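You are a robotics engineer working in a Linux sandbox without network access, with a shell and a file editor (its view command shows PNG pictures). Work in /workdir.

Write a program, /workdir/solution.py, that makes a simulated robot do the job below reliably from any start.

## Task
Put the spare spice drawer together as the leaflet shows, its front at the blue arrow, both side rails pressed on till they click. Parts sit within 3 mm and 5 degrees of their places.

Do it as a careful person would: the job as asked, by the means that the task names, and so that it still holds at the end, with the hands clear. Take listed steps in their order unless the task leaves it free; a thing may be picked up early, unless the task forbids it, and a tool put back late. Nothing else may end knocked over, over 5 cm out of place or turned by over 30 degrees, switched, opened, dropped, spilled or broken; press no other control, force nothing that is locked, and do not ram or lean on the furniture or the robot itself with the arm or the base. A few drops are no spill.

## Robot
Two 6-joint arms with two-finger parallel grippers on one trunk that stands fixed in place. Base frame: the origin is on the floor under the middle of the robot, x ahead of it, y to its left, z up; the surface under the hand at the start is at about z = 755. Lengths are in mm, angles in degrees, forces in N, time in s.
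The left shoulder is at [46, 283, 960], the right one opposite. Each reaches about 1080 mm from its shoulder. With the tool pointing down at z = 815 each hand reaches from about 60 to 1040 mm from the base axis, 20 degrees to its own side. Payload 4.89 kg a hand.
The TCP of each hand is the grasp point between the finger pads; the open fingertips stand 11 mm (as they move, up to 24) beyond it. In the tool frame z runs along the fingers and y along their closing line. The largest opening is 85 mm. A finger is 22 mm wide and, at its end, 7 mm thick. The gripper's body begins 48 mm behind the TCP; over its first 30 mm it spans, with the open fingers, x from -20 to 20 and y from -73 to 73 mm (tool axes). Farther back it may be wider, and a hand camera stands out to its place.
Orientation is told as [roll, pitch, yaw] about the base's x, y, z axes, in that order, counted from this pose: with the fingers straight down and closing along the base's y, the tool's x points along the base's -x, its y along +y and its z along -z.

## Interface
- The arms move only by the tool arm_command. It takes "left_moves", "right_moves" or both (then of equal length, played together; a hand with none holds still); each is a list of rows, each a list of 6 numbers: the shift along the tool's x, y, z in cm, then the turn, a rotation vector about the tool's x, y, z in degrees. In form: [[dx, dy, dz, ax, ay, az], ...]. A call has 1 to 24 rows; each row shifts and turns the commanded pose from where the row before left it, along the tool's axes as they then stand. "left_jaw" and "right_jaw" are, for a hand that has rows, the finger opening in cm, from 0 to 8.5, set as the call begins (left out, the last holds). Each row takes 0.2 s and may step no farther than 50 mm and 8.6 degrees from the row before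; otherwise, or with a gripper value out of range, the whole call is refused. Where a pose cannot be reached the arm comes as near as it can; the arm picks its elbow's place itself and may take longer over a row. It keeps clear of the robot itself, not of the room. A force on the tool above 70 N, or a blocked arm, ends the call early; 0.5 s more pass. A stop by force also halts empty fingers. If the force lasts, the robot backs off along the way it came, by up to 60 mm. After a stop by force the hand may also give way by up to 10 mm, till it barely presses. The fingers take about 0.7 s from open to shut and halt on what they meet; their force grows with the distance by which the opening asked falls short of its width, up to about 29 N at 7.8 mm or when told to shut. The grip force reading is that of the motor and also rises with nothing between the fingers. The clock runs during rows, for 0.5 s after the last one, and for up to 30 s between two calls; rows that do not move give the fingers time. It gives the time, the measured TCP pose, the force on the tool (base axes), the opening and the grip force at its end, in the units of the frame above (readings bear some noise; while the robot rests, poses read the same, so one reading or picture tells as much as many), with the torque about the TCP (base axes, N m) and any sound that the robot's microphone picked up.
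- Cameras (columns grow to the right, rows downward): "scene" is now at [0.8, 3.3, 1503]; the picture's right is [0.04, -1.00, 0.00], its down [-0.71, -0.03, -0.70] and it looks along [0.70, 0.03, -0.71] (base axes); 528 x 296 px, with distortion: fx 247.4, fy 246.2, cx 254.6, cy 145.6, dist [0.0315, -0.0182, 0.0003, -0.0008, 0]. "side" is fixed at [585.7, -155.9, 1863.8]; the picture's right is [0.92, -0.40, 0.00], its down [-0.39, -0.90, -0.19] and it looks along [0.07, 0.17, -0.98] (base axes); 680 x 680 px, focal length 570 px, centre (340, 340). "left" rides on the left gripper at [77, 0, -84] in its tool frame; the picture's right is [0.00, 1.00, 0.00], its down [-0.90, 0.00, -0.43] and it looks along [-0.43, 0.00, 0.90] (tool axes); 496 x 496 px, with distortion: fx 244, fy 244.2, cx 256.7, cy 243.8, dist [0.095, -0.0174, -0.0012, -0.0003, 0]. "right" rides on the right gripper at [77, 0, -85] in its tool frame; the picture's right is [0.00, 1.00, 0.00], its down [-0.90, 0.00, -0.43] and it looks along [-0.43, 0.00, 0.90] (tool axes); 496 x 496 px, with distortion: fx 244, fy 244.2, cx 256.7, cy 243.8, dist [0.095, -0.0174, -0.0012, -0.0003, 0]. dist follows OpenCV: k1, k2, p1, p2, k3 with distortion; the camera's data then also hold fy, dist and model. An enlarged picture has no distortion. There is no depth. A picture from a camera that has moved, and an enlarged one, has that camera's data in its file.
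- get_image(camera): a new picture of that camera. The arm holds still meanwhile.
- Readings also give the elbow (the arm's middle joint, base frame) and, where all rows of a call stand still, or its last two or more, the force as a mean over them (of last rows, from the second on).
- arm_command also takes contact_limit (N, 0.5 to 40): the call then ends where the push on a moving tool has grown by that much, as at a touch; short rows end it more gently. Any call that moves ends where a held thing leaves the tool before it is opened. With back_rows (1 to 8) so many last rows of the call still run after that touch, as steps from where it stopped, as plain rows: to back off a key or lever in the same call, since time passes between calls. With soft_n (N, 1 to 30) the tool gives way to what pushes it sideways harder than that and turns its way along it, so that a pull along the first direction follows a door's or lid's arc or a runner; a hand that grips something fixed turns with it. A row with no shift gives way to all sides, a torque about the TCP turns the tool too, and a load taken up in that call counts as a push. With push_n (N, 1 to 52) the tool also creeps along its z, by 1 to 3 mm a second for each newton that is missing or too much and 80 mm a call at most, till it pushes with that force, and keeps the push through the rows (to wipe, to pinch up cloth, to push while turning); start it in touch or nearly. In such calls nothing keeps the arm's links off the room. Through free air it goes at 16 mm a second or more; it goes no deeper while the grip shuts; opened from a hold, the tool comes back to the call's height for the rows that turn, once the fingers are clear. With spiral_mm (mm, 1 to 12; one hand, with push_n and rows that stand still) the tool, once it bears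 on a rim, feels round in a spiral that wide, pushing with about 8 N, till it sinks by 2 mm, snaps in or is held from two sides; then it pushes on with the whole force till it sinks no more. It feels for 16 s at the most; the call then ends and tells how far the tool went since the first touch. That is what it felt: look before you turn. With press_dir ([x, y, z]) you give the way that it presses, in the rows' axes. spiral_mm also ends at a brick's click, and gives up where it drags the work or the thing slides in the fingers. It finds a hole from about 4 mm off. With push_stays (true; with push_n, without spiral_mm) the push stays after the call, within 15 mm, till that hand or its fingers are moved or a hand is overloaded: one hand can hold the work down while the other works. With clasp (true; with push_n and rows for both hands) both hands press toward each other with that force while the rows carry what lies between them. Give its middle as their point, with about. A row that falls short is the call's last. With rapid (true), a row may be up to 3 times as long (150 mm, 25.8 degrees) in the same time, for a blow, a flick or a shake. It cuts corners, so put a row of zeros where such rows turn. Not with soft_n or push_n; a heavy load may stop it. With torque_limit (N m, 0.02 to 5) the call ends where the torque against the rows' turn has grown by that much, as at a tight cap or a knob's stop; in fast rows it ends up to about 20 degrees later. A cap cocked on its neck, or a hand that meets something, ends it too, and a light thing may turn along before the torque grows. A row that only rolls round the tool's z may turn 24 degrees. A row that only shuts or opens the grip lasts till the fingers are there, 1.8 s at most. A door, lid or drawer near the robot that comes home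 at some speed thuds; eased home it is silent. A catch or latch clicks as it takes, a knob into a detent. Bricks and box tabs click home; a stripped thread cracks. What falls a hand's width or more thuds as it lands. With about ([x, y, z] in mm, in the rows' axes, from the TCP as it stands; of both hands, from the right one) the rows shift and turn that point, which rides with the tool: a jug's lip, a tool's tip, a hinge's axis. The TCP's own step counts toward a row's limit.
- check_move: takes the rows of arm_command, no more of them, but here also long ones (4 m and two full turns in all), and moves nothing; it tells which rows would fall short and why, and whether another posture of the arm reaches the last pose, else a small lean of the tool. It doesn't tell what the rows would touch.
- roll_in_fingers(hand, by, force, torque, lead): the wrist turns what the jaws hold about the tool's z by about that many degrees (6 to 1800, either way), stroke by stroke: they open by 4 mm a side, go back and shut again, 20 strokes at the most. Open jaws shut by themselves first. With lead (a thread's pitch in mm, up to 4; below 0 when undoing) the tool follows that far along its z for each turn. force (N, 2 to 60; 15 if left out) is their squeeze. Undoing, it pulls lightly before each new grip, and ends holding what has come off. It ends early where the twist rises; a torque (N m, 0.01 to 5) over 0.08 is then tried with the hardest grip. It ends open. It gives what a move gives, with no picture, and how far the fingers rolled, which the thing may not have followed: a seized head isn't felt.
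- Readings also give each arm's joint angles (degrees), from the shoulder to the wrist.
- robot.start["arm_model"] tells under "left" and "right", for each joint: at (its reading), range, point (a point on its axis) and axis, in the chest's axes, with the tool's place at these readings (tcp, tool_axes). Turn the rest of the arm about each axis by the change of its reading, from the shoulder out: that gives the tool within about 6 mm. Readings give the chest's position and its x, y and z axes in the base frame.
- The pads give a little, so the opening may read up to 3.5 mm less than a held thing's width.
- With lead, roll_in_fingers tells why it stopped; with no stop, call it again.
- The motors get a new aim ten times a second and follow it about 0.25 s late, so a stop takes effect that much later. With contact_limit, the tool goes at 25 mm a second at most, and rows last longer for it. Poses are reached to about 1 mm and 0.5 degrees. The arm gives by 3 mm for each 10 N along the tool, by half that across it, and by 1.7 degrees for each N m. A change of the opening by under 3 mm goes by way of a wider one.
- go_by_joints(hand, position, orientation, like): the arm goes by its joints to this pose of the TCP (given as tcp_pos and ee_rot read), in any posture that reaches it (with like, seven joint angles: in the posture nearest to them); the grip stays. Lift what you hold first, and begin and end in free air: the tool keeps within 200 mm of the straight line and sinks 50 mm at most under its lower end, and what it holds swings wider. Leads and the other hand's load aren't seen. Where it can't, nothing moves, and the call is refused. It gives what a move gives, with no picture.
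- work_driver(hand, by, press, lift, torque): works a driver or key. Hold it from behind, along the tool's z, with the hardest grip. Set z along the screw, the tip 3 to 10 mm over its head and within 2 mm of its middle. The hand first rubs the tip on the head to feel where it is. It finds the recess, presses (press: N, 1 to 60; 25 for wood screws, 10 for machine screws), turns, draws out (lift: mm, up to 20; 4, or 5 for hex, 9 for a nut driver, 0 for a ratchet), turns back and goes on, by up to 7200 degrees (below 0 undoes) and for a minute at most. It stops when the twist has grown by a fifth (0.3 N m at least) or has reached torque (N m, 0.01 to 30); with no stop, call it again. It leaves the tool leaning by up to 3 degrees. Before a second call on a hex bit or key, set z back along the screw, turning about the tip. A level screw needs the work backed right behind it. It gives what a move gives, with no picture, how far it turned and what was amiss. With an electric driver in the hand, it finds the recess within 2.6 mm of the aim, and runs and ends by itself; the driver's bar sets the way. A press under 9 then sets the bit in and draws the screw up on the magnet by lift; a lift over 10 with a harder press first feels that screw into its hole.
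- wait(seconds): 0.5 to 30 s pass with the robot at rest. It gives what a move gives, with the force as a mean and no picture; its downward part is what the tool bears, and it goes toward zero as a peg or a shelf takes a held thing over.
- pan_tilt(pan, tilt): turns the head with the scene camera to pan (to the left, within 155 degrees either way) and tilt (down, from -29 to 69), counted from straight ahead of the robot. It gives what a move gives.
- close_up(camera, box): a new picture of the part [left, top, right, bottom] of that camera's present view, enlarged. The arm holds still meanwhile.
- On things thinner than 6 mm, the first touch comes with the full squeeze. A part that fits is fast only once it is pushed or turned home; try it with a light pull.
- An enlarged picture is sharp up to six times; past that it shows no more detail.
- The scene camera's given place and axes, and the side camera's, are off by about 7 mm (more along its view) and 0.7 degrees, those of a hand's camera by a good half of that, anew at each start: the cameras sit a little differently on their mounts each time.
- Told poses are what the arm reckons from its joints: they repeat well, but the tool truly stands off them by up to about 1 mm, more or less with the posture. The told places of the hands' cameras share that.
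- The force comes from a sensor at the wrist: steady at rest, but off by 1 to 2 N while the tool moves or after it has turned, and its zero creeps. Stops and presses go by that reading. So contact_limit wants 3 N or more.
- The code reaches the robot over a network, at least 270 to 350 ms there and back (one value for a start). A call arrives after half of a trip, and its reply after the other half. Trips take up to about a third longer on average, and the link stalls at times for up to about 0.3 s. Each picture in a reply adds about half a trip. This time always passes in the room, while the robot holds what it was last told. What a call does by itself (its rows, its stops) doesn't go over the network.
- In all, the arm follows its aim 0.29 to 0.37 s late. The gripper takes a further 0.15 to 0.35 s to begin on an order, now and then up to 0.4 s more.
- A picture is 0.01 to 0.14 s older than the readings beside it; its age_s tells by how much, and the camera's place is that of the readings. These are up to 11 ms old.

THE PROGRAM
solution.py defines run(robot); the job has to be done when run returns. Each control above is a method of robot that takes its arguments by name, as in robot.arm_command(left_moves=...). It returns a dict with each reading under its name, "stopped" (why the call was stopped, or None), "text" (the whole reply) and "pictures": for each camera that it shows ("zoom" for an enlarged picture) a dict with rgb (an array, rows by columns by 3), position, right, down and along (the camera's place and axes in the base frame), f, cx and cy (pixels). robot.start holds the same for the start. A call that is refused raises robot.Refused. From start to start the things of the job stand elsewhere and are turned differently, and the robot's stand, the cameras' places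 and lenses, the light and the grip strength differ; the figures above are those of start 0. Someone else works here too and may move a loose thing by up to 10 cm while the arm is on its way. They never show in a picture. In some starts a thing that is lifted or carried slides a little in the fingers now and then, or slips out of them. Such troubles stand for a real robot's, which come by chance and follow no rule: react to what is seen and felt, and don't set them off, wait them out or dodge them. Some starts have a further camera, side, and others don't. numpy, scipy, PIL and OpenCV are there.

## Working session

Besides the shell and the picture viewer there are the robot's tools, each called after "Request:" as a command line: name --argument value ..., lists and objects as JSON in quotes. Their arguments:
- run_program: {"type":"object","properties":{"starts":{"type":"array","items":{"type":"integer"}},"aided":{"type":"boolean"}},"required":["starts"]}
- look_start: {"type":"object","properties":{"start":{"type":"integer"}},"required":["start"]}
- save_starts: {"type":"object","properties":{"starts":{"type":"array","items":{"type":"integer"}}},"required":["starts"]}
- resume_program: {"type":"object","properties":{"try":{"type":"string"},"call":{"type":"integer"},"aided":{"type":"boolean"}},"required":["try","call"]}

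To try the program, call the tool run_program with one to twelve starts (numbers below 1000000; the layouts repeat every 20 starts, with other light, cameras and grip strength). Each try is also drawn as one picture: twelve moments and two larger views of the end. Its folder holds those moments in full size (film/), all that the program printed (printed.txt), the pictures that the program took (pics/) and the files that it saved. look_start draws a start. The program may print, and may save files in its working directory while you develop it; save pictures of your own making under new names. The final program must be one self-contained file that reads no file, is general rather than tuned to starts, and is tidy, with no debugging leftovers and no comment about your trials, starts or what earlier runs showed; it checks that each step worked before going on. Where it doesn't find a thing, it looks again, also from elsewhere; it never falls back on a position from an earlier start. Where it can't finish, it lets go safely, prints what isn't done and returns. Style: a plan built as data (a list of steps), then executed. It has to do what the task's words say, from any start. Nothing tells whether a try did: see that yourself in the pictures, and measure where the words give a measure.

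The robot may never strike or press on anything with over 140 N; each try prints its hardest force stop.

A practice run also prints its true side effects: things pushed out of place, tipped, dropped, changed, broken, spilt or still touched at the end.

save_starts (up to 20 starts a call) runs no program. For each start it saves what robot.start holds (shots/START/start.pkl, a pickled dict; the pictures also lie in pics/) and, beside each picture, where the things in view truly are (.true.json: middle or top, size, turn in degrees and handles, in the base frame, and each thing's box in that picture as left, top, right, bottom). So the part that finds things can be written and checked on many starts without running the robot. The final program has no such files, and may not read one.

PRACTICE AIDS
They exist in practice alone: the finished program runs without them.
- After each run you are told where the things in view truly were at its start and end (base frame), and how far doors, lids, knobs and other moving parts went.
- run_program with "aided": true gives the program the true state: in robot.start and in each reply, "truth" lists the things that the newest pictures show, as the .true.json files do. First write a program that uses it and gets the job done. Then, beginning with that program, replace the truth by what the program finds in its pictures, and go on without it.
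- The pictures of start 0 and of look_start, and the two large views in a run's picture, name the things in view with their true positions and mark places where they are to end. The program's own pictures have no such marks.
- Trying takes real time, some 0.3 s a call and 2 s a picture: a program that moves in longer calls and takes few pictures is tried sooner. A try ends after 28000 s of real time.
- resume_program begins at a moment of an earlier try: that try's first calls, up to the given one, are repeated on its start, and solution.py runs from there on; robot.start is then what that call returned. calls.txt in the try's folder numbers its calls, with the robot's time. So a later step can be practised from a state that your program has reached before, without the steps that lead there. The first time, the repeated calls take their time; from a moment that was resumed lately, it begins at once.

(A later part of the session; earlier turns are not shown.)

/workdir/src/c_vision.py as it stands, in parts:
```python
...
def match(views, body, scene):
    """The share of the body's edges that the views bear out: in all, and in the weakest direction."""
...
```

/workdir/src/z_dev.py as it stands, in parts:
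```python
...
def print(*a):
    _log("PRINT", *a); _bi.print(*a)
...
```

Request:
run_program --starts '[2,4,6,7,8,9,10,11,12,13,14,16]' --aided true

```text
start 2: the program ran to its end; ended at 617 s after 289 calls; force stops 0; side effects: none; picture: runs/011_start2/film.png
truly, at the start (base frame, mm): drawer base middle [701.0, 0.0, 784.0], turned -86.0 degrees; back panel middle [754.0, 287.0, 790.0], turned -97.0 degrees; drawer front middle [872.0, -294.0, 806.0], turned -73.0 degrees; lengthwise divider middle [702.0, 293.0, 784.0], turned -97.0 degrees; cross divider middle [648.0, 300.0, 784.0], turned -97.0 degrees; cross divider middle [593.0, 307.0, 784.0], turned -97.0 degrees; cross divider middle [539.0, 314.0, 784.0], turned -97.0 degrees; bar handle middle [785.0, -320.0, 793.0], turned -73.0 degrees; label clip middle [548.0, 117.0, 766.0], turned 112.0 degrees; side rail middle [661.0, -357.0, 780.0], turned 17.0 degrees; side rail middle [709.0, -343.0, 780.0], turned 17.0 degrees; fittings rack middle [771.0, -324.0, 778.0], turned -73.0 degrees; panel rack middle [648.0, 300.0, 762.0], turned -97.0 degrees
truly, at the end (base frame, mm): drawer base middle [701.0, 0.0, 784.0], turned -86.0 degrees; back panel middle [789.0, 5.0, 792.0], turned -86.0 degrees; drawer front middle [602.0, -7.0, 801.0], turned -86.0 degrees; lengthwise divider middle [701.0, 0.0, 786.0], turned -176.0 degrees; cross divider middle [658.0, -3.0, 786.0], turned 94.0 degrees; cross divider middle [702.0, 0.0, 786.0], turned 94.0 degrees; cross divider middle [744.0, 3.0, 786.0], turned 94.0 degrees; bar handle middle [576.0, -8.0, 827.0], turned -86.0 degrees; label clip middle [548.0, 117.0, 766.0], turned 112.0 degrees; side rail middle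 [708.0, -104.0, 822.0], turned 94.0 degrees; side rail middle [695.0, 104.0, 822.0], turned 94.0 degrees; panel rack middle [647.0, 300.0, 762.0], turned -97.0 degrees

start 4: the program ran to its end; ended at 589 s after 299 calls; force stops 0; side effects: none; picture: runs/011_start4/film.png
truly, at the start (base frame, mm): drawer base middle [719.0, -9.0, 784.0], turned -72.0 degrees; back panel middle [797.0, 279.0, 790.0], turned -88.0 degrees; drawer front middle [801.0, -337.0, 806.0], turned -84.0 degrees; lengthwise divider middle [744.0, 277.0, 784.0], turned -88.0 degrees; cross divider middle [689.0, 275.0, 784.0], turned -88.0 degrees; cross divider middle [634.0, 273.0, 784.0], turned -88.0 degrees; cross divider middle [579.0, 270.0, 784.0], turned -88.0 degrees; bar handle middle [711.0, -347.0, 793.0], turned -84.0 degrees; label clip middle [600.0, -204.0, 766.0], turned 39.0 degrees; side rail middle [582.0, -362.0, 780.0], turned 6.0 degrees; side rail middle [632.0, -371.0, 789.0], turned -8.0 degrees; fittings rack middle [697.0, -349.0, 778.0], turned -84.0 degrees; panel rack middle [689.0, 275.0, 762.0], turned -88.0 degrees; leaflet middle [964.0, 193.0, 888.0], turned -91.0 degrees
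truly, at the end (base frame, mm): drawer base middle [718.0, -9.0, 784.0], turned -72.0 degrees; back panel middle [802.0, 18.0, 792.0], turned -72.0 degrees; drawer front middle [624.0, -40.0, 801.0], turned -72.0 degrees; lengthwise divider middle [719.0, -9.0, 786.0], turned 18.0 degrees; cross divider middle [677.0, -23.0, 786.0], turned -72.0 degrees; cross divider middle [719.0, -10.0, 786.0], turned -72.0 degrees; cross divider middle [759.0, 4.0, 786.0], turned -72.0 degrees; bar handle middle [711.0, -347.0, 793.0], turned -84.0 degrees; label clip middle [614.0, -43.0, 836.0], turned 108.0 degrees; side rail middle [750.0, -108.0, 822.0], turned 108.0 degrees; side rail middle [687.0, 90.0, 822.0], turned 108.0 degrees; fittings rack middle [697.0, -349.0, 778.0], turned -84.0 degrees

start 6: the program ran to its end; ended at 596 s after 300 calls; force stops 0; side effects: none; picture: runs/011_start6/film.png
truly, at the start (base frame, mm): drawer base middle [794.0, 45.0, 784.0], turned -87.0 degrees; back panel middle [836.0, 385.0, 790.0], turned -93.0 degrees; drawer front middle [881.0, -358.0, 806.0], turned -118.0 degrees; lengthwise divider middle [784.0, 387.0, 784.0], turned -93.0 degrees; cross divider middle [729.0, 390.0, 784.0], turned -93.0 degrees; cross divider middle [674.0, 392.0, 784.0], turned -93.0 degrees; cross divider middle [619.0, 395.0, 784.0], turned -93.0 degrees; bar handle middle [800.0, -316.0, 793.0], turned -118.0 degrees; label clip middle [648.0, 82.0, 766.0], turned 115.0 degrees; side rail middle [686.0, -256.0, 780.0], turned -28.0 degrees; side rail middle [730.0, -279.0, 780.0], turned -28.0 degrees; panel rack middle [729.0, 390.0, 762.0], turned -93.0 degrees; leaflet middle [1025.0, 303.0, 888.0],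 turned -91.0 degrees; fittings rack middle [788.0, -309.0, 778.0], turned -118.0 degrees
truly, at the end (base frame, mm): drawer base middle [794.0, 45.0, 784.0], turned -87.0 degrees; back panel middle [881.0, 49.0, 792.0], turned -87.0 degrees; drawer front middle [695.0, 39.0, 801.0], turned -87.0 degrees; lengthwise divider middle [794.0, 45.0, 786.0], turned -177.0 degrees; cross divider middle [751.0, 42.0, 786.0], turned 93.0 degrees; cross divider middle [794.0, 45.0, 786.0], turned 93.0 degrees; cross divider middle [836.0, 47.0, 786.0], turned 93.0 degrees; bar handle middle [668.0, 38.0, 827.0], turned -87.0 degrees; label clip middle [648.0, 82.0, 766.0], turned 115.0 degrees; side rail middle [799.0, -59.0, 822.0], turned -87.0 degrees; side rail middle [788.0, 149.0, 823.0], turned -87.0 degrees; panel rack middle [730.0, 390.0, 762.0], turned -93.0 degrees

start 7: the program ran to its end; ended at 612 s after 310 calls; force stops 0; side effects: none; picture: runs/011_start7/film.png
truly, at the start (base frame, mm): drawer base middle [682.0, -9.0, 784.0], turned -175.0 degrees; back panel middle [758.0, 365.0, 790.0], turned -106.0 degrees; drawer front middle [846.0, -320.0, 806.0], turned -105.0 degrees; lengthwise divider middle [708.0, 379.0, 784.0], turned -106.0 degrees; cross divider middle [655.0, 394.0, 784.0], turned -106.0 degrees; cross divider middle [602.0, 409.0, 784.0], turned -106.0 degrees; cross divider middle [549.0, 424.0, 784.0], turned -106.0 degrees; bar handle middle [758.0, -296.0, 793.0], turned -105.0 degrees; label clip middle [518.0, -64.0, 766.0], turned 135.0 degrees; side rail middle [634.0, -262.0, 780.0], turned -15.0 degrees; side rail middle [682.0, -275.0, 780.0], turned -15.0 degrees; panel rack middle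 [655.0, 394.0, 762.0], turned -106.0 degrees; fittings rack middle [745.0, -292.0, 778.0], turned -105.0 degrees; leaflet middle [922.0, 256.0, 888.0], turned -91.0 degrees
truly, at the end (base frame, mm): drawer base middle [682.0, -9.0, 784.0], turned -176.0 degrees; back panel middle [688.0, -97.0, 792.0], turned -176.0 degrees; drawer front middle [674.0, 90.0, 801.0], turned -176.0 degrees; lengthwise divider middle [682.0, -9.0, 786.0], turned 94.0 degrees; cross divider middle [679.0, 33.0, 786.0], turned -176.0 degrees; cross divider middle [682.0, -9.0, 786.0], turned -176.0 degrees; cross divider middle [686.0, -52.0, 786.0], turned -176.0 degrees; bar handle middle [673.0, 116.0, 827.0], turned -176.0 degrees; label clip middle [674.0, 101.0, 836.0], turned 4.0 degrees; side rail middle [578.0, -17.0, 822.0], turned 5.0 degrees; side rail middle [786.0, -1.0, 822.0], turned 4.0 degrees; panel rack middle [655.0, 394.0, 762.0], turned -106.0 degrees

start 8: the program ran to its end; ended at 657 s after 329 calls; force stops 0; side effects: none; picture: runs/011_start8/film.png
truly, at the start (base frame, mm): drawer base middle [747.0, 59.0, 784.0], turned -177.0 degrees; back panel middle [838.0, 343.0, 790.0], turned -94.0 degrees; drawer front middle [921.0, -283.0, 806.0], turned -81.0 degrees; lengthwise divider middle [786.0, 347.0, 784.0], turned -94.0 degrees; cross divider middle [731.0, 350.0, 784.0], turned -94.0 degrees; cross divider middle [676.0, 353.0, 784.0], turned -94.0 degrees; cross divider middle [621.0, 357.0, 784.0], turned -94.0 degrees; bar handle middle [831.0, -297.0, 793.0], turned -81.0 degrees; label clip middle [973.0, -50.0, 766.0], turned 60.0 degrees; side rail middle [704.0, -316.0, 780.0], turned 9.0 degrees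; side rail middle [753.0, -309.0, 780.0], turned 9.0 degrees; panel rack middle [731.0, 350.0, 762.0], turned -94.0 degrees; fittings rack middle [817.0, -299.0, 778.0], turned -81.0 degrees; leaflet middle [1014.0, 255.0, 888.0], turned -89.0 degrees
truly, at the end (base frame, mm): drawer base middle [746.0, 59.0, 784.0], turned -177.0 degrees; back panel middle [751.0, -29.0, 792.0], turned -177.0 degrees; drawer front middle [740.0, 158.0, 801.0], turned -177.0 degrees; lengthwise divider middle [746.0, 59.0, 786.0], turned 94.0 degrees; cross divider middle [744.0, 101.0, 786.0], turned -177.0 degrees; cross divider middle [747.0, 58.0, 786.0], turned -177.0 degrees; cross divider middle [749.0, 16.0, 786.0], turned -177.0 degrees; bar handle middle [738.0, 184.0, 827.0], turned -177.0 degrees; label clip middle [739.0, 168.0, 836.0], turned 3.0 degrees; side rail middle [642.0, 52.0, 823.0], turned -177.0 degrees; side rail middle [850.0, 65.0, 822.0], turned -176.0 degrees; panel rack middle [730.0, 350.0, 762.0], turned -94.0 degrees

start 9: the program ran to its end; ended at 525 s after 253 calls; force stops 0; side effects: none; picture: runs/011_start9/film.png
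truly, at the start (base frame, mm): drawer base middle [722.0, 10.0, 784.0], turned 96.0 degrees; back panel middle [802.0, 306.0, 790.0], turned -109.0 degrees; drawer front middle [815.0, -310.0, 806.0], turned -93.0 degrees; lengthwise divider middle [753.0, 322.0, 784.0], turned -109.0 degrees; cross divider middle [700.0, 340.0, 784.0], turned -109.0 degrees; cross divider middle [648.0, 358.0, 784.0], turned -109.0 degrees; cross divider middle [596.0, 375.0, 784.0], turned -109.0 degrees; bar handle middle [724.0, -306.0, 793.0], turned -93.0 degrees; label clip middle [582.0, -167.0, 766.0], turned 172.0 degrees; side rail middle [596.0, -299.0, 780.0], turned -3.0 degrees; side rail middle [664.0, -317.0, 787.0], turned -13.0 degrees; fittings rack middle [710.0, -305.0, 778.0], turned -93.0 degrees; panel rack middle [700.0, 340.0, 762.0], turned -109.0 degrees; leaflet middle [970.0, 187.0, 888.0], turned -89.0 degrees
truly, at the end (base frame, mm): drawer base middle [722.0, 10.0, 784.0], turned 96.0 degrees; back panel middle [635.0, 0.0, 792.0], turned 96.0 degrees; drawer front middle [821.0, 21.0, 801.0], turned 96.0 degrees; lengthwise divider middle [722.0, 10.0, 786.0], turned -174.0 degrees; cross divider middle [765.0, 15.0, 786.0], turned 96.0 degrees; cross divider middle [722.0, 10.0, 786.0], turned 96.0 degrees; cross divider middle [679.0, 5.0, 786.0], turned 96.0 degrees; bar handle middle [724.0, -306.0, 793.0], turned -93.0 degrees; label clip middle [831.0, 22.0, 836.0], turned -84.0 degrees; side rail middle [596.0, -299.0, 780.0], turned -3.0 degrees; side rail middle [664.0, -317.0, 787.0], turned -13.0 degrees; panel rack middle [700.0, 340.0, 762.0], turned -109.0 degrees; fittings rack middle [710.0, -305.0, 778.0], turned -93.0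 degrees

start 10: the program ran to its end; ended at 522 s after 269 calls; force stops 0; side effects: none; picture: runs/011_start10/film.png
truly, at the start (base frame, mm): drawer base middle [635.0, 52.0, 784.0], turned -96.0 degrees; back panel middle [806.0, 347.0, 790.0], turned -78.0 degrees; drawer front middle [800.0, -182.0, 806.0], turned -86.0 degrees; lengthwise divider middle [755.0, 337.0, 784.0], turned -78.0 degrees; cross divider middle [701.0, 325.0, 784.0], turned -78.0 degrees; cross divider middle [647.0, 314.0, 784.0], turned -78.0 degrees; cross divider middle [593.0, 303.0, 784.0], turned -78.0 degrees; bar handle middle [710.0, -188.0, 793.0], turned -86.0 degrees; label clip middle [916.0, -70.0, 766.0], turned 58.0 degrees; side rail middle [581.0, -196.0, 780.0], turned 4.0 degrees; side rail middle [631.0, -193.0, 780.0], turned 4.0 degrees; fittings rack middle [696.0, -189.0, 778.0], turned -86.0 degrees; panel rack middle [701.0, 325.0, 762.0], turned -78.0 degrees; leaflet middle [971.0, 238.0, 888.0], turned -88.0 degrees
truly, at the end (base frame, mm): drawer base middle [635.0, 52.0, 784.0], turned -96.0 degrees; back panel middle [722.0, 43.0, 792.0], turned -96.0 degrees; drawer front middle [536.0, 62.0, 801.0], turned -96.0 degrees; lengthwise divider middle [635.0, 52.0, 786.0], turned -6.0 degrees; cross divider middle [592.0, 56.0, 786.0], turned -96.0 degrees; cross divider middle [635.0, 52.0, 786.0], turned -96.0 degrees; cross divider middle [677.0, 47.0, 786.0], turned -96.0 degrees; bar handle middle [510.0, 65.0, 827.0], turned -96.0 degrees; label clip middle [526.0, 63.0, 836.0], turned 84.0 degrees; side rail middle [581.0, -196.0, 780.0], turned 4.0 degrees; side rail middle [656.0, -186.0, 780.0], turned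 -172.0 degrees; panel rack middle [701.0, 325.0, 762.0], turned -78.0 degrees

start 11: the program ran to its end; ended at 556 s after 269 calls; force stops 0; side effects: none; picture: runs/011_start11/film.png
truly, at the start (base frame, mm): drawer base middle [642.0, 89.0, 784.0], turned 8.0 degrees; back panel middle [761.0, 398.0, 790.0], turned -88.0 degrees; drawer front middle [836.0, -247.0, 806.0], turned -115.0 degrees; lengthwise divider middle [709.0, 396.0, 784.0], turned -88.0 degrees; cross divider middle [654.0, 394.0, 784.0], turned -88.0 degrees; cross divider middle [599.0, 393.0, 784.0], turned -88.0 degrees; cross divider middle [544.0, 391.0, 784.0], turned -88.0 degrees; bar handle middle [754.0, -208.0, 793.0], turned -115.0 degrees; label clip middle [843.0, 9.0, 766.0], turned -41.0 degrees; side rail middle [637.0, -153.0, 780.0], turned -25.0 degrees; side rail middle [682.0, -175.0, 780.0], turned -25.0 degrees; panel rack middle [654.0, 394.0, 762.0], turned -88.0 degrees; leaflet middle [919.0, 295.0, 888.0], turned -93.0 degrees; fittings rack middle [741.0, -202.0, 778.0], turned -115.0 degrees
truly, at the end (base frame, mm): drawer base middle [641.0, 89.0, 784.0], turned 8.0 degrees; back panel middle [630.0, 175.0, 792.0], turned 8.0 degrees; drawer front middle [677.0, -63.0, 790.0], turned 1.0 degrees; lengthwise divider middle [709.0, 396.0, 784.0], turned -88.0 degrees; cross divider middle [654.0, 394.0, 784.0], turned -88.0 degrees; cross divider middle [642.0, 89.0, 786.0], turned -172.0 degrees; cross divider middle [636.0, 131.0, 786.0], turned -172.0 degrees; bar handle middle [656.0, -4.0, 786.0], turned 3.0 degrees; label clip middle [843.0, 9.0, 766.0], turned -41.0 degrees; side rail middle [744.0, 103.0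, 822.0], turned 8.0 degrees; side rail middle [538.0, 74.0, 822.0], turned 8.0 degrees; panel rack middle [654.0, 394.0, 762.0], turned -88.0 degrees

start 12: the program ran to its end; ended at 545 s after 273 calls; force stops 0; side effects: none; picture: runs/011_start12/film.png
truly, at the start (base frame, mm): drawer base middle [724.0, 22.0, 784.0], turned -85.0 degrees; back panel middle [797.0, 309.0, 790.0], turned -116.0 degrees; drawer front middle [882.0, -284.0, 806.0], turned -85.0 degrees; lengthwise divider middle [750.0, 332.0, 784.0], turned -116.0 degrees; cross divider middle [700.0, 356.0, 784.0], turned -116.0 degrees; cross divider middle [651.0, 380.0, 784.0], turned -116.0 degrees; cross divider middle [601.0, 404.0, 784.0], turned -116.0 degrees; bar handle middle [792.0, -291.0, 793.0], turned -85.0 degrees; label clip middle [570.0, -33.0, 766.0], turned -147.0 degrees; side rail middle [663.0, -303.0, 780.0], turned 5.0 degrees; side rail middle [713.0, -298.0, 780.0], turned 5.0 degrees; fittings rack middle [778.0, -293.0, 778.0], turned -85.0 degrees; panel rack middle [700.0, 356.0, 762.0], turned -116.0 degrees
truly, at the end (base frame, mm): drawer base middle [724.0, 22.0, 784.0], turned -85.0 degrees; back panel middle [811.0, 28.0, 792.0], turned -85.0 degrees; drawer front middle [625.0, 13.0, 801.0], turned -85.0 degrees; lengthwise divider middle [724.0, 21.0, 786.0], turned -176.0 degrees; cross divider middle [681.0, 18.0, 786.0], turned 95.0 degrees; cross divider middle [724.0, 21.0, 786.0], turned 94.0 degrees; cross divider middle [766.0, 25.0, 786.0], turned 95.0 degrees; bar handle middle [792.0, -291.0, 793.0], turned -85.0 degrees; label clip middle [570.0, -33.0, 766.0], turned -147.0 degrees; side rail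 middle [732.0, -82.0, 822.0], turned 94.0 degrees; side rail middle [715.0, 125.0, 822.0], turned 95.0 degrees; panel rack middle [698.0, 358.0, 762.0], turned -116.0 degrees

start 13: the program ran to its end; ended at 572 s after 274 calls; force stops 0; side effects: none; picture: runs/011_start13/film.png
truly, at the start (base frame, mm): drawer base middle [712.0, -13.0, 784.0], turned 21.0 degrees; back panel middle [806.0, 257.0, 790.0], turned -108.0 degrees; drawer front middle [788.0, -320.0, 806.0], turned -91.0 degrees; lengthwise divider middle [756.0, 273.0, 784.0], turned -108.0 degrees; cross divider middle [704.0, 290.0, 784.0], turned -108.0 degrees; cross divider middle [651.0, 307.0, 784.0], turned -108.0 degrees; cross divider middle [599.0, 325.0, 784.0], turned -108.0 degrees; bar handle middle [697.0, -318.0, 793.0], turned -91.0 degrees; label clip middle [904.0, -313.0, 766.0], turned -8.0 degrees; side rail middle [568.0, -315.0, 780.0], turned -1.0 degrees; side rail middle [618.0, -316.0, 780.0], turned -1.0 degrees; fittings rack middle [683.0, -318.0, 778.0], turned -91.0 degrees; panel rack middle [704.0, 290.0, 762.0], turned -108.0 degrees
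truly, at the end (base frame, mm): drawer base middle [712.0, -13.0, 784.0], turned 21.0 degrees; back panel middle [680.0, 69.0, 792.0], turned 21.0 degrees; drawer front middle [747.0, -105.0, 801.0], turned 21.0 degrees; lengthwise divider middle [712.0, -13.0, 786.0], turned 111.0 degrees; cross divider middle [727.0, -53.0, 786.0], turned -159.0 degrees; cross divider middle [712.0, -13.0, 786.0], turned -159.0 degrees; cross divider middle [696.0, 27.0, 786.0], turned -159.0 degrees; bar handle middle [697.0, -318.0, 793.0], turned -91.0 degrees; label clip middle [904.0, -313.0, 766.0], turned -8.0 degrees; side rail middle [809.0, 24.0, 822.0], turned -159.0 degrees; side rail middle [614.0, -50.0, 822.0], turned -159.0 degrees; fittings rack middle [683.0, -318.0, 778.0], turned -91.0 degrees

start 14: the program ran to its end; ended at 604 s after 304 calls; force stops 0; side effects: none; picture: runs/011_start14/film.png
truly, at the start (base frame, mm): drawer base middle [721.0, 21.0, 784.0], turned -107.0 degrees; back panel middle [827.0, 350.0, 790.0], turned -83.0 degrees; drawer front middle [908.0, -267.0, 806.0], turned -92.0 degrees; lengthwise divider middle [775.0, 344.0, 784.0], turned -83.0 degrees; cross divider middle [721.0, 338.0, 784.0], turned -83.0 degrees; cross divider middle [666.0, 332.0, 784.0], turned -83.0 degrees; cross divider middle [611.0, 326.0, 784.0], turned -83.0 degrees; bar handle middle [817.0, -265.0, 793.0], turned -92.0 degrees; label clip middle [573.0, -198.0, 766.0], turned 132.0 degrees; side rail middle [688.0, -261.0, 780.0], turned -2.0 degrees; side rail middle [738.0, -263.0, 780.0], turned -2.0 degrees; panel rack middle [721.0, 338.0, 762.0], turned -83.0 degrees; fittings rack middle [803.0, -264.0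, 778.0], turned -92.0 degrees
truly, at the end (base frame, mm): drawer base middle [720.0, 21.0, 784.0], turned -107.0 degrees; back panel middle [804.0, -5.0, 792.0], turned -108.0 degrees; drawer front middle [626.0, 51.0, 801.0], turned -107.0 degrees; lengthwise divider middle [720.0, 21.0, 786.0], turned -17.0 degrees; cross divider middle [679.0, 34.0, 786.0], turned -107.0 degrees; cross divider middle [720.0, 21.0, 786.0], turned -108.0 degrees; cross divider middle [761.0, 9.0, 786.0], turned -107.0 degrees; bar handle middle [600.0, 59.0, 827.0], turned -107.0 degrees; label clip middle [616.0, 54.0, 836.0], turned 73.0 degrees; side rail middle [689.0, -78.0, 822.0], turned -107.0 degrees; side rail middle [751.0, 121.0, 822.0], turned -107.0 degrees; panel rack middle [721.0, 338.0, 762.0], turned -83.0 degrees

start 16: the program ran to its end; ended at 649 s after 313 calls; force stops 0; side effects: none; picture: runs/011_start16/film.png
truly, at the start (base frame, mm): drawer base middle [678.0, 44.0, 784.0], turned 79.0 degrees; back panel middle [800.0, 306.0, 790.0], turned -98.0 degrees; drawer front middle [790.0, -282.0, 806.0], turned -90.0 degrees; lengthwise divider middle [748.0, 313.0, 784.0], turned -98.0 degrees; cross divider middle [694.0, 321.0, 784.0], turned -98.0 degrees; cross divider middle [639.0, 329.0, 784.0], turned -98.0 degrees; cross divider middle [585.0, 336.0, 784.0], turned -98.0 degrees; bar handle middle [699.0, -282.0, 793.0], turned -90.0 degrees; label clip middle [943.0, -273.0, 766.0], turned 65.0 degrees; side rail middle [570.0, -281.0, 780.0], turned 0.0 degrees; side rail middle [620.0, -282.0, 780.0], turned 0.0 degrees; fittings rack middle [685.0, -282.0, 778.0], turned -90.0 degrees; panel rack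 middle [694.0, 321.0, 762.0], turned -98.0 degrees
truly, at the end (base frame, mm): drawer base middle [678.0, 44.0, 784.0], turned 79.0 degrees; back panel middle [592.0, 60.0, 792.0], turned 79.0 degrees; drawer front middle [776.0, 25.0, 801.0], turned 79.0 degrees; lengthwise divider middle [678.0, 44.0, 786.0], turned 169.0 degrees; cross divider middle [721.0, 36.0, 786.0], turned 79.0 degrees; cross divider middle [678.0, 44.0, 786.0], turned 79.0 degrees; cross divider middle [636.0, 52.0, 786.0], turned 79.0 degrees; bar handle middle [699.0, -282.0, 793.0], turned -90.0 degrees; label clip middle [786.0, 23.0, 836.0], turned -101.0 degrees; side rail middle [697.0, 146.0, 822.0], turned -101.0 degrees; side rail middle [659.0, -58.0, 822.0], turned -101.0 degrees; panel rack middle [694.0, 321.0, 762.0], turned -98.0 degrees; fittings rack middle [685.0, -282.0, 778.0], turned -90.0 degrees
```

```bash
cd /workdir; for d in runs/011*; do echo $d; grep -E "TROUBLE|^END|Error|Trouble:|thud|pop" $d/log.txt | cut -c1-170; done
```

```text
runs/011_start10
#96 753s TROUBLE left side rail stopped in row 9 (right hand): the held thing left the tool; the commanded pose is now the measured one
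#98 765s TROUBLE right side rail the right arm finds no clear way
END 935s
runs/011_start11
#48 376s TROUBLE drawer front does not go down
#51 423s TROUBLE lengthwise divider the left arm finds no clear way
#75 615s TROUBLE front cross divider no grip serves
#113 901s TROUBLE label clip the left arm finds no clear way
END 914s
runs/011_start12
#118 937s TROUBLE bar handle no grip serves
#120 951s TROUBLE label clip the right arm finds no clear way
END 961s
runs/011_start13
#117 966s TROUBLE bar handle no grip serves
#118 975s TROUBLE label clip no grip serves
END 991s
runs/011_start14
END 1061s
runs/011_start16
#119 966s TROUBLE bar handle no grip serves
END 1064s
runs/011_start2
#129 1023s TROUBLE label clip the left arm finds no clear way
END 1036s
runs/011_start4
#120 962s TROUBLE bar handle no grip serves
END 1050s
runs/011_start6
#130 1023s TROUBLE label clip no grip serves
END 1040s
runs/011_start7
END 1092s
runs/011_start8
  c262 t537 R n3  [641.5, 52.9, 847.5] [-0.9, 0.3, 93.5] F [0.4, 0.2, -0.8] w 11.60 heard: pop
END 1141s
runs/011_start9
#96 822s TROUBLE left side rail no grip serves
#97 832s TROUBLE right side rail no grip serves
#98 838s TROUBLE bar handle no grip serves
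END 929s
```

```bash
cd /workdir && cat > lg.sh <<'EOF'
#!/bin/bash
# lg.sh RUN START PATTERN BEFORE AFTER
grep -m${6:-1} -B${4:-10} -A${5:-3} -E "$3" runs/$(printf %03d $1)_start$2/log.txt | sed 's/; the commanded.*//; s/the force on the tool changed by as much as was asked/CONTACT/' | cut -c1-${W:-200}
EOF
chmod +x lg.sh; ./lg.sh 11 10 TROUBLE 9 4; echo; ./lg.sh 11 11 TROUBLE 22 3; echo; ./lg.sh 11 8 pop 6 3; echo; ./lg.sh 11 6 "seated" 0 0 20 | tail -3; grep -h "heard" runs/011_start6/log.txt | cut -c1-200
```

```text
  c195 t387 L n10 {'jaw': 8.5} [597.3, 288.3, 1078.0] [0.3, -36.0, -70.1] F [-3.0, 4.6, -1.0] w 85.20
#95 737s settle left side rail [-64.62 0.43 37.16 -0.03 -0.06 -0.02] M(0.79 0.60) M(0.79 0.61) M(0.79 0.60)
  c199 t392 R n3 {'jaw': 2.8} [629.6, -193.0, 839.9] [0.2, -0.1, 93.8] F [-0.3, -0.4, 0.0] w 34.00
  c200 t394 R n3 {'contact_limit': 8} [629.9, -193.2, 805.1] [0.2, -0.1, 93.8] F [0.3, -0.3, 1.1] w 27.60
  c201 t397 R n4 {'jaw': 0.0} [629.9, -193.2, 805.2] [0.2, -0.1, 93.8] F [0.2, 0.1, 0.7] w 11.50
  c202 t398 R n4  [629.9, -193.0, 834.7] [0.2, -0.1, 93.8] F [-0.1, -0.4, -1.2] w 11.50
      truth side rail [630.0, -193.0, 810.0] 4.00 0
  c203 t401 R n24  [633.8, -122.9, 898.7] [0.2, 0.3, 74.7] F [0.4, 0.4, 0.7] w 0.00 stopped in row 9 (right hand): the held thing left the tool
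      truth side rail [657.0, -186.0, 780.0] -172.00 122
#96 753s TROUBLE left side rail stopped in row 9 (right hand): the held thing left the tool
  c204 t404 L n4 {'jaw': 4.0} [597.2, 287.7, 1077.4] [0.4, -36.0, -70.1] F [-2.7, 5.0, -0.8] w 40.40
  c205 t405 L n2  [597.2, 287.7, 1077.4] [0.3, -36.0, -70.1] F [-2.7, 4.9, -0.8] w 40.40
  c206 t408 R n4 {'jaw': 4.0} [633.8, -122.4, 898.4] [0.1, 0.3, 74.8] F [0.2, 0.5, 0.5] w 40.00
  c207 t409 R n4  [633.1, -122.5, 950.3] [0.1, 0.3, 74.8] F [-0.2, -0.7, 0.1] w 40.00

  c64 t163 L n19 {'jaw': 8.5} [606.1, 132.4, 1006.6] [0.0, -35.9, -70.1] F [-0.4, -3.2, -0.2] w 85.20
#40 324s settle drawer front [115.70 0.57 12.79 0.10 -0.46 -0.01] M(0.74 0.62) M(0.74 0.62) M(0.72 0.59)
  c68 t168 R n2 {'jaw': 3.2} [827.9, -241.4, 881.9] [0.3, 0.3, -114.9] F [3.9, 6.5, -5.2] w 32.40
  c69 t171 R n3 {'contact_limit': 8} [827.2, -241.1, 846.3] [0.3, 0.3, -114.9] F [0.1, 0.0, -0.1] w 32.40
  c70 t173 R n4 {'jaw': 0.0} [827.2, -241.1, 846.4] [0.3, 0.3, -114.9] F [-0.2, 0.0, 0.7] w 16.10
  c71 t175 R n4  [827.5, -241.4, 876.3] [0.3, 0.3, -114.9] F [-0.3, 0.2, -4.4] w 16.10
      truth drawer front [836.0, -247.0, 836.0] -115.00 0
  c72 t181 R n24  [708.1, -85.0, 941.6] [0.0, 0.0, -29.3] F [-2.6, -4.8, 0.3] w 16.10
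      truth drawer front [714.0, -77.0, 901.0] -29.00 0
  c73 t185 R n12  [657.7, -18.9, 916.9] [0.1, 0.0, 8.2] F [-4.4, -7.0, 2.3] w 16.10
      truth drawer front [657.0, -9.0, 877.0] 8.00 0
#41 350s settle base [642.19 89.70 754.75 -0.08 -0.02 98.21] M(0.62 0.55) M(0.62 0.55) M(0.62 0.55)
#42 352s settle drawer front [-1.83 18.67 78.69 179.56 -0.28 90.00] M(0.62 0.50) M(0.62 0.50) M(0.47 0.20)
#43 352s line drawer front [-1.21 18.34 78.71 179.72 -0.39 90.14] M(0.63 0.50) M(0.66 0.56) [-0.95 -1.81 11.51 -0.23 0.27 -0.06] [642.16 89.53 754.74 -0.04 -0.08 98.14]
  c77 t191 R n4  [655.8, -18.1, 905.3] [0.4, 0.4, 8.2] F [-4.5, -7.1, 2.9] w 16.10
      truth drawer front [655.0, -8.0, 865.0] 8.00 0
#44 364s line drawer front [-1.56 18.56 78.71 179.74 -0.35 90.14] M(0.62 0.49) M(0.66 0.54) [0.49 0.40 -0.14 0.19 -0.05 -0.06] [642.27 89.54 754.73 -0.04 -0.09 98.15]
  c81 t195 R n18 {'contact_limit': 8} [656.1, -18.0, 898.6] [0.4, 0.2, 8.2] F [-0.2, -0.5, -2.7] w 16.10 stopped in row 5 (right hand): CONTACT
      truth drawer front [655.0, -8.0, 859.0] 8.00 0
#45 367s pushed 57.16
#46 375s settle drawer front [-1.40 18.59 78.56 179.74 -0.30 90.02] M(0.60 0.49) M(0.60 0.49) M(0.60 0.48)
#47 376s bottom [0.65 0.12 57.35 0.06 -0.11 -0.02]
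#48 376s TROUBLE drawer front does not go down
  c85 t201 L n4 {'jaw': 4.0} [606.2, 132.4, 1006.5] [0.0, -35.9, -70.1] F [-0.3, -2.7, -0.1] w 40.40
  c86 t203 L n2  [606.2, 132.4, 1006.5] [0.0, -35.9, -70.1] F [-0.3, -2.8, -0.2] w 40.40
  c87 t205 R n4 {'jaw': 4.0} [656.1, -18.0, 898.6] [0.4, 0.3, 8.2] F [0.0, -0.2, -0.4] w 40.40

      truth side rail [643.0, 53.0, 837.0] -177.00 0
#112 960s line right side rail [0.22 -0.06 12.36 179.57 0.77 90.06] M(0.84 0.72) M(0.69 0.43) [-0.12 0.07 0.19 -0.03 -0.12 0.09] [746.67 59.43 755.45 0.03 -0.03 -86.63]
  c260 t534 R n6 {'contact_limit': 8} [642.1, 53.7, 846.4] [-0.7, 0.4, 93.5] F [-1.7, -1.1, 4.6] w 11.60 heard: snap
      truth side rail [643.0, 53.0, 822.0] -177.00 0
#113 963s pushed 0.79
  c261 t535 R n3  [642.0, 53.6, 846.4] [-0.9, 0.3, 93.5] F [0.1, 2.4, 4.4] w 11.60
  c262 t537 R n3  [641.5, 52.9, 847.5] [-0.9, 0.3, 93.5] F [0.4, 0.2, -0.8] w 11.60 heard: pop
#114 968s pressed 1.89
#115 975s settle right side rail [0.19 -0.13 11.92 179.69 0.68 90.06] M(0.84 0.73) M(0.84 0.73) M(0.84 0.73)
#116 975s bottom [0.60 0.59 2.22 -0.22 0.12 0.15]

#118 967s seated [0.17 0.03 0.35 -0.15 0.50 0.18]
--
#129 1023s seated [-0.14 -0.01 -2.51 -0.40 -3.56 -0.22]
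  c257 t518 R n6 {'contact_limit': 8} [799.1, -59.1, 846.3] [2.7, -0.6, 3.3] F [-1.1, -0.1, 3.4] w 11.50 heard: snap
```

```bash
cd /workdir && python3 - <<'EOF'
import re,glob,numpy as np
for d in sorted(glob.glob('runs/01[01]_*')):
    out=[];first=False;name=None
    for l in open(d+'/log.txt'):
        if ' hold ' in l: first=True;n=0
        m=re.match(r'#\d+ \d+s line ([a-z ]+) \[.*?\] M.*?\) M.*?\) \[(.*?)\]',l)
        if m:
            v=np.array(m.group(2).split(),float);name=m.group(1)
            if first: v[2]-=12
            if abs(v[:3]).max()>3.2 or abs(v[3:]).max()>1.8: out.append((name,n,v.round(1).tolist()))
            first=False;n+=1
        m=re.match(r'#\d+ \d+s pushed (.*)',l)
        if m and abs(float(m.group(1)))>1.5: out.append((name,'pushed',m.group(1)))
        m=re.match(r'#\d+ \d+s (bottom|seated) \[(.*?)\]',l)
        if m:
            v=np.array(m.group(2).split(),float)
            if (abs(v[:3]).max()>1.6 or abs(v[3:]).max()>2.5) and not(name=='bar handle' and m.group(1)=='seated'): out.append((name,m.group(1),v.round(1).tolist()))
    print(d); [print('    ',*o) for o in out]
EOF
```

```text
runs/010_start1
     drawer front seated [0.7, -0.1, -1.9, 0.1, -1.0, 0.0]
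     right side rail 0 [-0.8, -0.0, 1.1, -0.5, -1.9, 0.0]
runs/010_start2
     back panel pushed 3.29
runs/010_start3
     drawer front seated [0.2, 0.4, -1.9, 0.0, -0.4, -0.1]
     rear cross divider 0 [0.5, 0.2, -1.3, 2.5, 0.6, -0.1]
     middle cross divider 0 [-0.1, -0.7, -0.7, 2.6, 0.4, -0.1]
     middle cross divider 1 [0.1, 0.5, -2.9, 2.2, -0.4, -0.0]
runs/010_start5
     drawer front 0 [-0.7, 0.2, -5.7, -0.1, 0.3, -0.1]
     left side rail 0 [0.8, 0.5, 2.4, 0.2, 2.0, -0.0]
     left side rail seated [-0.0, -0.2, 0.5, 0.3, 4.9, -0.0]
     right side rail 0 [-1.3, 1.1, 1.2, -0.3, 1.9, -0.1]
     bar handle 0 [0.0, 0.8, 0.8, 0.7, 3.9, -0.1]
runs/011_start10
     back panel 0 [-0.2, 0.0, -6.0, -0.2, -0.2, 0.0]
     drawer front 0 [-0.8, 0.2, -3.7, 0.1, 0.3, 0.3]
     rear cross divider bottom [-0.1, 1.6, 0.5, 0.1, -0.2, 0.0]
     rear cross divider seated [-0.2, 2.1, 0.2, -0.1, -0.2, 0.0]
     front cross divider 0 [1.1, -1.1, -3.4, -3.0, -0.1, 0.5]
     front cross divider bottom [0.4, 2.0, -0.2, -0.0, -0.3, 0.0]
runs/011_start11
     drawer front pushed 57.16
     drawer front bottom [0.6, 0.1, 57.4, 0.1, -0.1, -0.0]
runs/011_start12
runs/011_start13
     rear cross divider bottom [-1.9, -0.2, -0.1, -0.0, 2.2, -0.2]
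     left side rail 0 [-0.2, 0.1, 1.7, 0.1, 2.4, -0.0]
     right side rail 0 [-1.1, -0.9, 2.0, -0.2, -4.9, -0.2]
     right side rail bottom [0.2, 0.6, -3.5, -2.5, 0.7, -0.3]
     right side rail seated [0.0, -0.2, 0.4, -0.1, -4.2, 0.0]
runs/011_start14
     left side rail 0 [0.9, 1.0, 1.0, -0.2, -3.5, -0.1]
     right side rail 0 [1.1, -1.2, 1.1, -0.1, -3.8, -0.1]
runs/011_start16
     front cross divider bottom [-1.0, -1.9, 0.0, 0.0, 1.0, 0.1]
     right side rail pushed 1.85
runs/011_start2
     lengthwise divider 0 [-0.8, -1.3, -4.8, 0.0, 0.7, -0.1]
     rear cross divider 0 [-1.2, 0.1, -4.1, 3.8, 0.4, 0.0]
     front cross divider 0 [-0.8, -3.8, 2.0, 0.0, 0.3, 0.2]
     left side rail 0 [0.1, -1.0, 0.9, 0.2, 1.9, -0.2]
runs/011_start4
     label clip pushed 2.11
     label clip bottom [0.6, 0.6, 2.3, -0.2, -0.5, -0.3]
runs/011_start6
     rear cross divider 0 [-2.7, -4.4, -4.1, -3.7, 0.3, 0.1]
     left side rail 0 [-0.3, 0.1, 0.7, -0.1, -2.5, -0.0]
     left side rail 1 [0.0, -0.2, -0.2, -0.0, -4.2, 0.1]
     left side rail 2 [-0.4, 0.4, -0.9, 1.7, -2.3, -0.4]
     left side rail pushed 1.83
     left side rail bottom [-0.3, -0.7, 1.8, 0.6, -0.4, 0.0]
     left side rail seated [-0.1, -0.4, 2.0, -0.1, 0.7, 0.1]
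     right side rail 0 [-0.1, -0.0, 0.8, -0.7, -3.0, 0.1]
runs/011_start7
     left side rail seated [0.0, -0.2, 0.2, 0.1, -3.7, -0.1]
runs/011_start8
     left side rail bottom [-0.4, 0.0, 0.2, -0.1, 3.8, 0.3]
     right side rail bottom [0.6, 0.6, 2.2, -0.2, 0.1, 0.2]
     right side rail seated [0.3, 0.6, 2.1, 0.3, -0.6, -0.1]
runs/011_start9
     back panel 0 [-0.6, -1.7, -7.4, -0.1, 0.2, 0.2]
     rear cross divider 0 [-2.1, 2.0, -5.4, 4.4, 0.6, 0.3]
     middle cross divider 0 [0.2, 1.2, -19.8, 1.6, -1.8, -0.1]
```

```bash
cd /workdir && for d in runs/01[01]*; do echo -n "$d: "; grep -m1 "truth label clip" $d/log.txt | tr -d '\n'; grep -E "truth (panel rack|fittings rack|leaflet|drawer base)" $d/log.txt | tr -d '\n'; echo; done | sed 's/  */ /g'; grep -B12 -A8 -m1 -E "line middle cross" runs/011_start9/log.txt | cut -c1-200; grep -B5 -A3 "truth panel rack" runs/011_start12/log.txt | cut -c1-200
```

```text
runs/010_start1: 
runs/010_start2: 
runs/010_start3: truth label clip [776.0, -25.0, 796.0] -173.00 0
runs/010_start5: 
runs/011_start10: truth label clip [917.0, -70.0, 797.0] 58.00 0
runs/011_start11: 
runs/011_start12: truth panel rack [698.0, 358.0, 762.0] -116.00 0
runs/011_start13: 
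runs/011_start14: truth label clip [574.0, -198.0, 796.0] 131.00 0
runs/011_start16: truth label clip [944.0, -273.0, 796.0] 65.00 0
runs/011_start2: 
runs/011_start4: truth label clip [600.0, -204.0, 796.0] 38.00 0
runs/011_start6: 
runs/011_start7: truth label clip [517.0, -64.0, 796.0] 135.00 0
runs/011_start8: truth label clip [973.0, -50.0, 796.0] 59.00 2
runs/011_start9: truth label clip [582.0, -167.0, 796.0] 171.00 0
  c149 t332 L n2 {'jaw': 2.1} [656.5, 379.1, 840.7] [0.0, 0.0, 71.6] F [7.6, -1.9, -6.2] w 20.70
  c150 t335 L n3 {'contact_limit': 8} [656.3, 379.1, 806.0] [0.0, 0.0, 71.6] F [0.4, 0.2, 0.2] w 20.70
  c151 t337 L n4 {'jaw': 0.0} [656.2, 379.1, 806.0] [0.0, 0.0, 71.6] F [0.0, 0.0, 0.0] w 4.80
  c152 t339 L n4  [656.3, 379.1, 835.5] [0.0, 0.0, 71.6] F [0.3, -0.2, -0.6] w 5.40
      truth cross divider [650.0, 359.0, 792.0] -109.00 2
  c153 t345 L n24  [696.9, 151.4, 901.5] [0.0, 0.0, -20.9] F [-4.9, 1.6, 3.0] w 4.80
      truth cross divider [677.0, 159.0, 858.0] 159.00 1
  c154 t350 L n18  [726.3, -10.7, 876.8] [0.2, 0.1, -83.2] F [-8.1, 2.4, 5.5] w 4.80
      truth cross divider [723.0, 10.0, 833.0] 97.00 1
  c155 t351 L n2  [725.3, -11.7, 876.4] [0.2, 0.0, -83.7] F [-8.1, 2.1, 5.3] w 4.80
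#74 668s settle base [722.47 10.69 755.25 -0.07 -0.02 -173.71] M(0.68 0.61) M(0.68 0.61) M(0.68 0.61)
#75 671s settle middle cross divider [21.35 -0.57 62.36 -177.53 2.02 -89.97] M(0.40 0.06) M(0.53 0.15) M(0.56 0.17)
#76 672s line middle cross divider [21.18 -0.63 63.56 -178.50 1.98 -89.93] M(0.62 0.26) M(0.73 0.66) [0.18 1.15 -7.77 1.59 -1.76 -0.08] [722.48 10.67 755.27 -0.04 0.11 -173.68]
  c159 t358 L n3  [723.3, -12.8, 883.4] [1.8, 1.4, -83.7] F [-8.0, 1.6, 5.9] w 4.80
      truth cross divider [722.0, 9.0, 840.0] 96.00 1
#77 683s line middle cross divider [21.54 -0.17 65.95 -179.89 1.25 -89.89] M(0.90 0.80) M(0.71 0.64) [-0.07 0.00 -2.29 -1.19 0.58 -0.16] [722.44 10.65 755.27 -0.04 0.11 -173.69]
  c163 t362 L n3  [724.3, -11.1, 886.2] [1.2, 0.4, -83.7] F [-7.8, 2.4, 5.3] w 4.80
      truth cross divider [723.0, 10.0, 843.0] 96.00 0
#78 691s line middle cross divider [21.63 -0.04 66.17 -179.98 1.10 -89.88] M(0.89 0.72) M(0.72 0.65) [-0.78 -0.47 -0.12 -0.28 0.14 -0.15] [722.36 10.72 755.27 -0.03 0.11 -173.70]
  c167 t365 L n3  [723.4, -11.1, 886.0] [1.2, -0.1, -83.7] F [-7.8, 2.4, 5.2] w 4.80
#79 699s line middle cross divider [21.63 -0.02 66.05 179.93 1.12 -89.90] M(0.89 0.72) M(0.72 0.65) [0.22 -0.04 -0.48 0.13 0.12 -0.15] [722.44 10.65 755.28 -0.04 0.11 -173.68]
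#83 689s settle front cross divider [-1.45 0.56 4.84 -0.13 -0.08 0.04] M(0.69 0.57) M(0.70 0.57) M(0.70 0.57)
  c175 t369 L n3 {'jaw': 2.1} [706.4, 377.7, 839.3] [0.3, 0.5, 64.0] F [0.1, -2.6, 0.5] w 20.80
  c176 t372 L n3 {'contact_limit': 8} [706.2, 377.7, 804.2] [0.3, 0.5, 64.0] F [0.0, 0.3, -0.4] w 20.80
  c177 t374 L n4 {'jaw': 0.0} [706.3, 377.6, 804.1] [0.3, 0.5, 64.0] F [0.5, -0.2, -0.4] w 4.80
      truth cross divider [697.0, 358.0, 784.0] -116.00 0
      truth panel rack [698.0, 358.0, 762.0] -116.00 0
  c178 t376 L n4  [706.6, 377.6, 834.2] [0.3, 0.5, 64.0] F [0.1, 0.4, -1.0] w 4.80
      truth cross divider [697.0, 358.0, 814.0] -116.00 0
  c179 t382 L n24  [691.9, 141.8, 902.0] [-0.2, 0.0, -28.9] F [-0.2, 2.1, -1.1] w 4.80
```

```bash
cd /workdir && python3 - <<'EOF'
import cv2,numpy as np,glob,re
rows=[]
for d in ('008_start0','010_start3','011_start4','011_start7','011_start10','011_start14'):
    L=[l for l in open(f'runs/{d}/log.txt') if 'settle label clip' in l]
    r=[]
    for l,cols in ((L[0],(0,1,2)),(L[1],(0,1)),(L[-1],(0,1,2))):
        n=int(re.match(r'#(\d+)',l).group(1));im=cv2.imread(f'runs/{d}/n{n:03d}.jpg')
        for c in cols:
            t=im[:,496*c:496*(c+1)]
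            r.append(cv2.resize(t,(200,200),interpolation=cv2.INTER_AREA) if t.shape[1]>100 else np.zeros((200,200,3),np.uint8))
    rows.append(np.hstack(r))
cv2.imwrite('v/a.png',np.vstack(rows))
EOF
```

```text
(no output)
```

View /workdir/v/a.png

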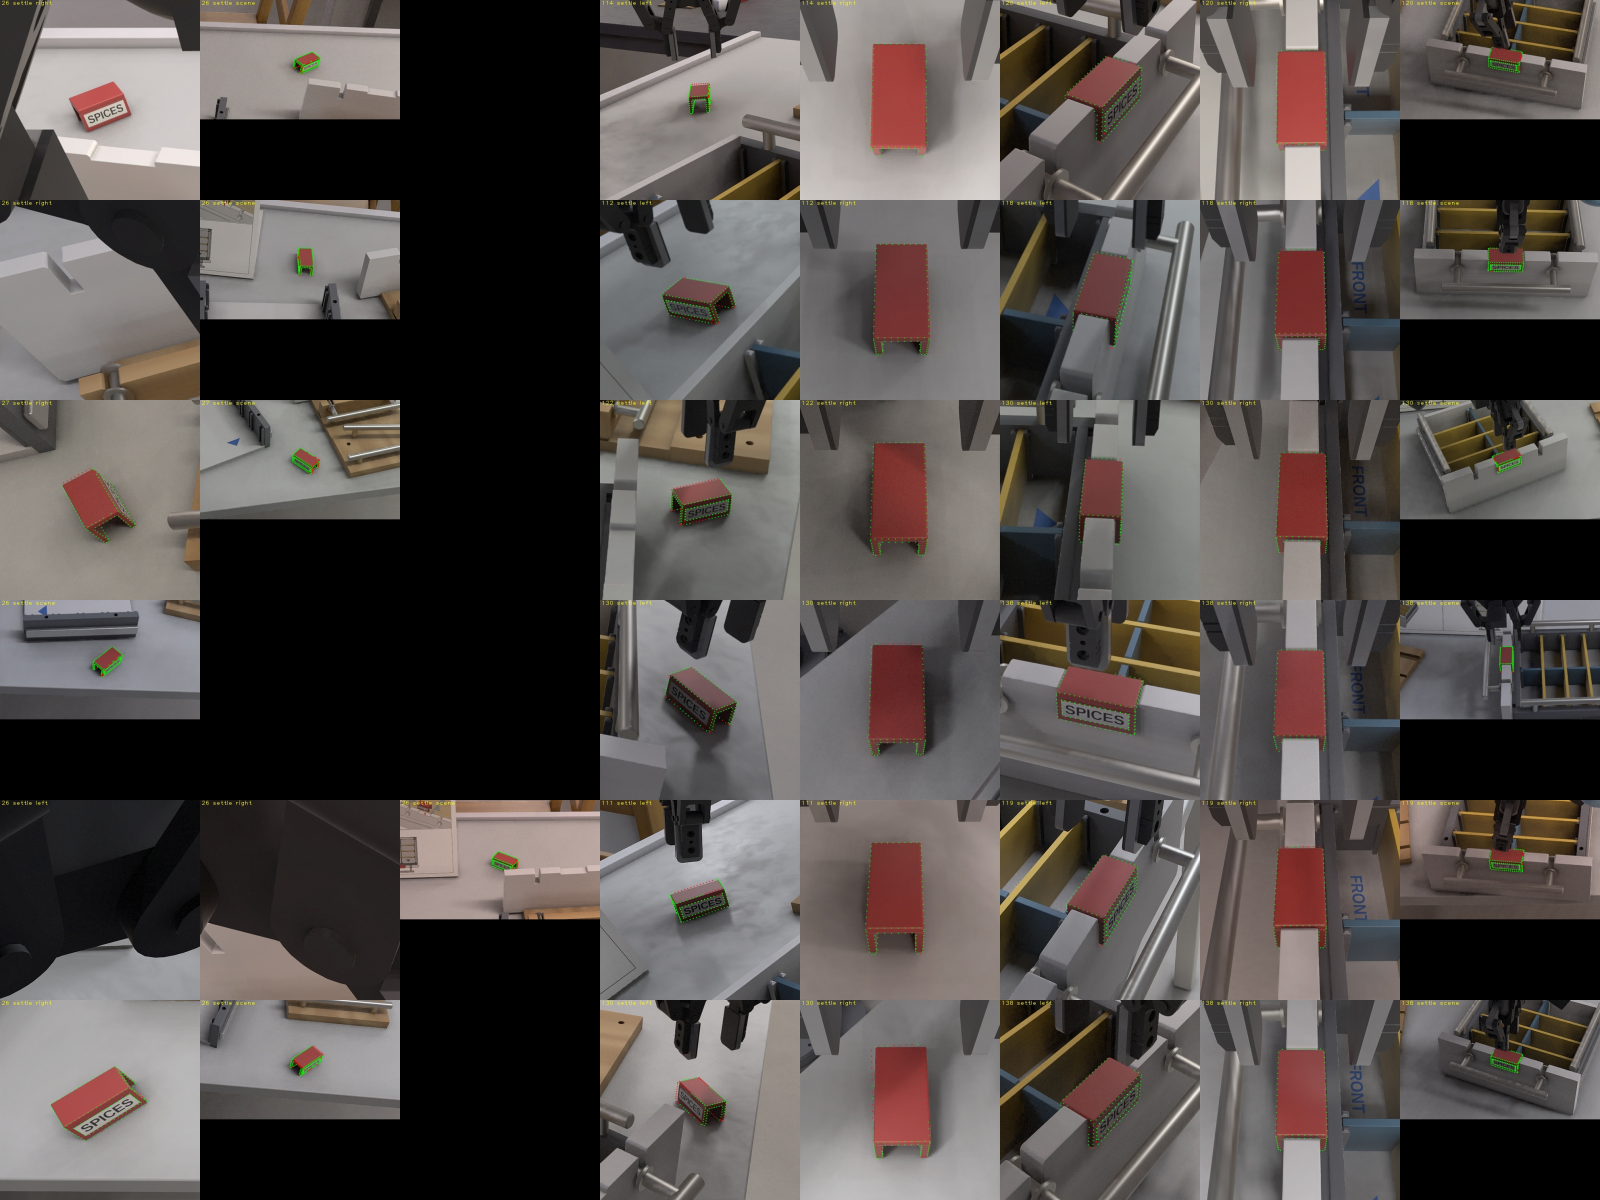

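```bash
cd /workdir && python3 - <<'EOF'
import cv2,numpy as np,glob,re
rows=[]
for d in ('011_start9','011_start16'):
    L=[l for l in open(f'runs/{d}/log.txt') if 'settle label clip' in l]
    n=int(re.match(r'#(\d+)',L[-1]).group(1));rows.append(cv2.imread(f'runs/{d}/n{n:03d}.jpg'))
L=[l for l in open(f'runs/011_start9/log.txt') if 'settle left side rail' in l or 'settle right side rail' in l or 'settle bar' in l]
print(*L)
n=int(re.match(r'#(\d+)',L[1]).group(1));rows.append(cv2.imread(f'runs/011_start9/n{n:03d}.jpg'))
cv2.imwrite('v/a.png',cv2.resize(np.vstack(rows),None,fx=.8,fy=.8,interpolation=cv2.INTER_AREA))
EOF
```

```text
#21 194s settle left side rail [-64.66 -1.31 38.36 -0.03 0.74 -1.46] M(0.27 0.12) M(0.23 0.10) M(0.20 0.07)
 #22 200s settle left side rail [-115.06 -0.20 37.77 0.19 -2.46 -0.07] M(0.27 0.13) M(0.56 0.15) M(0.55 0.14)
 #23 204s settle right side rail [-115.04 -0.10 36.85 0.24 -1.69 -0.06] M(0.59 0.47) M(0.41 0.10) M(0.57 0.30)
 #24 206s settle bar handle [-7.45 -0.05 36.85 0.20 -3.43 0.11] M(0.63 0.54) M(0.58 0.47) M(0.60 0.47)
```

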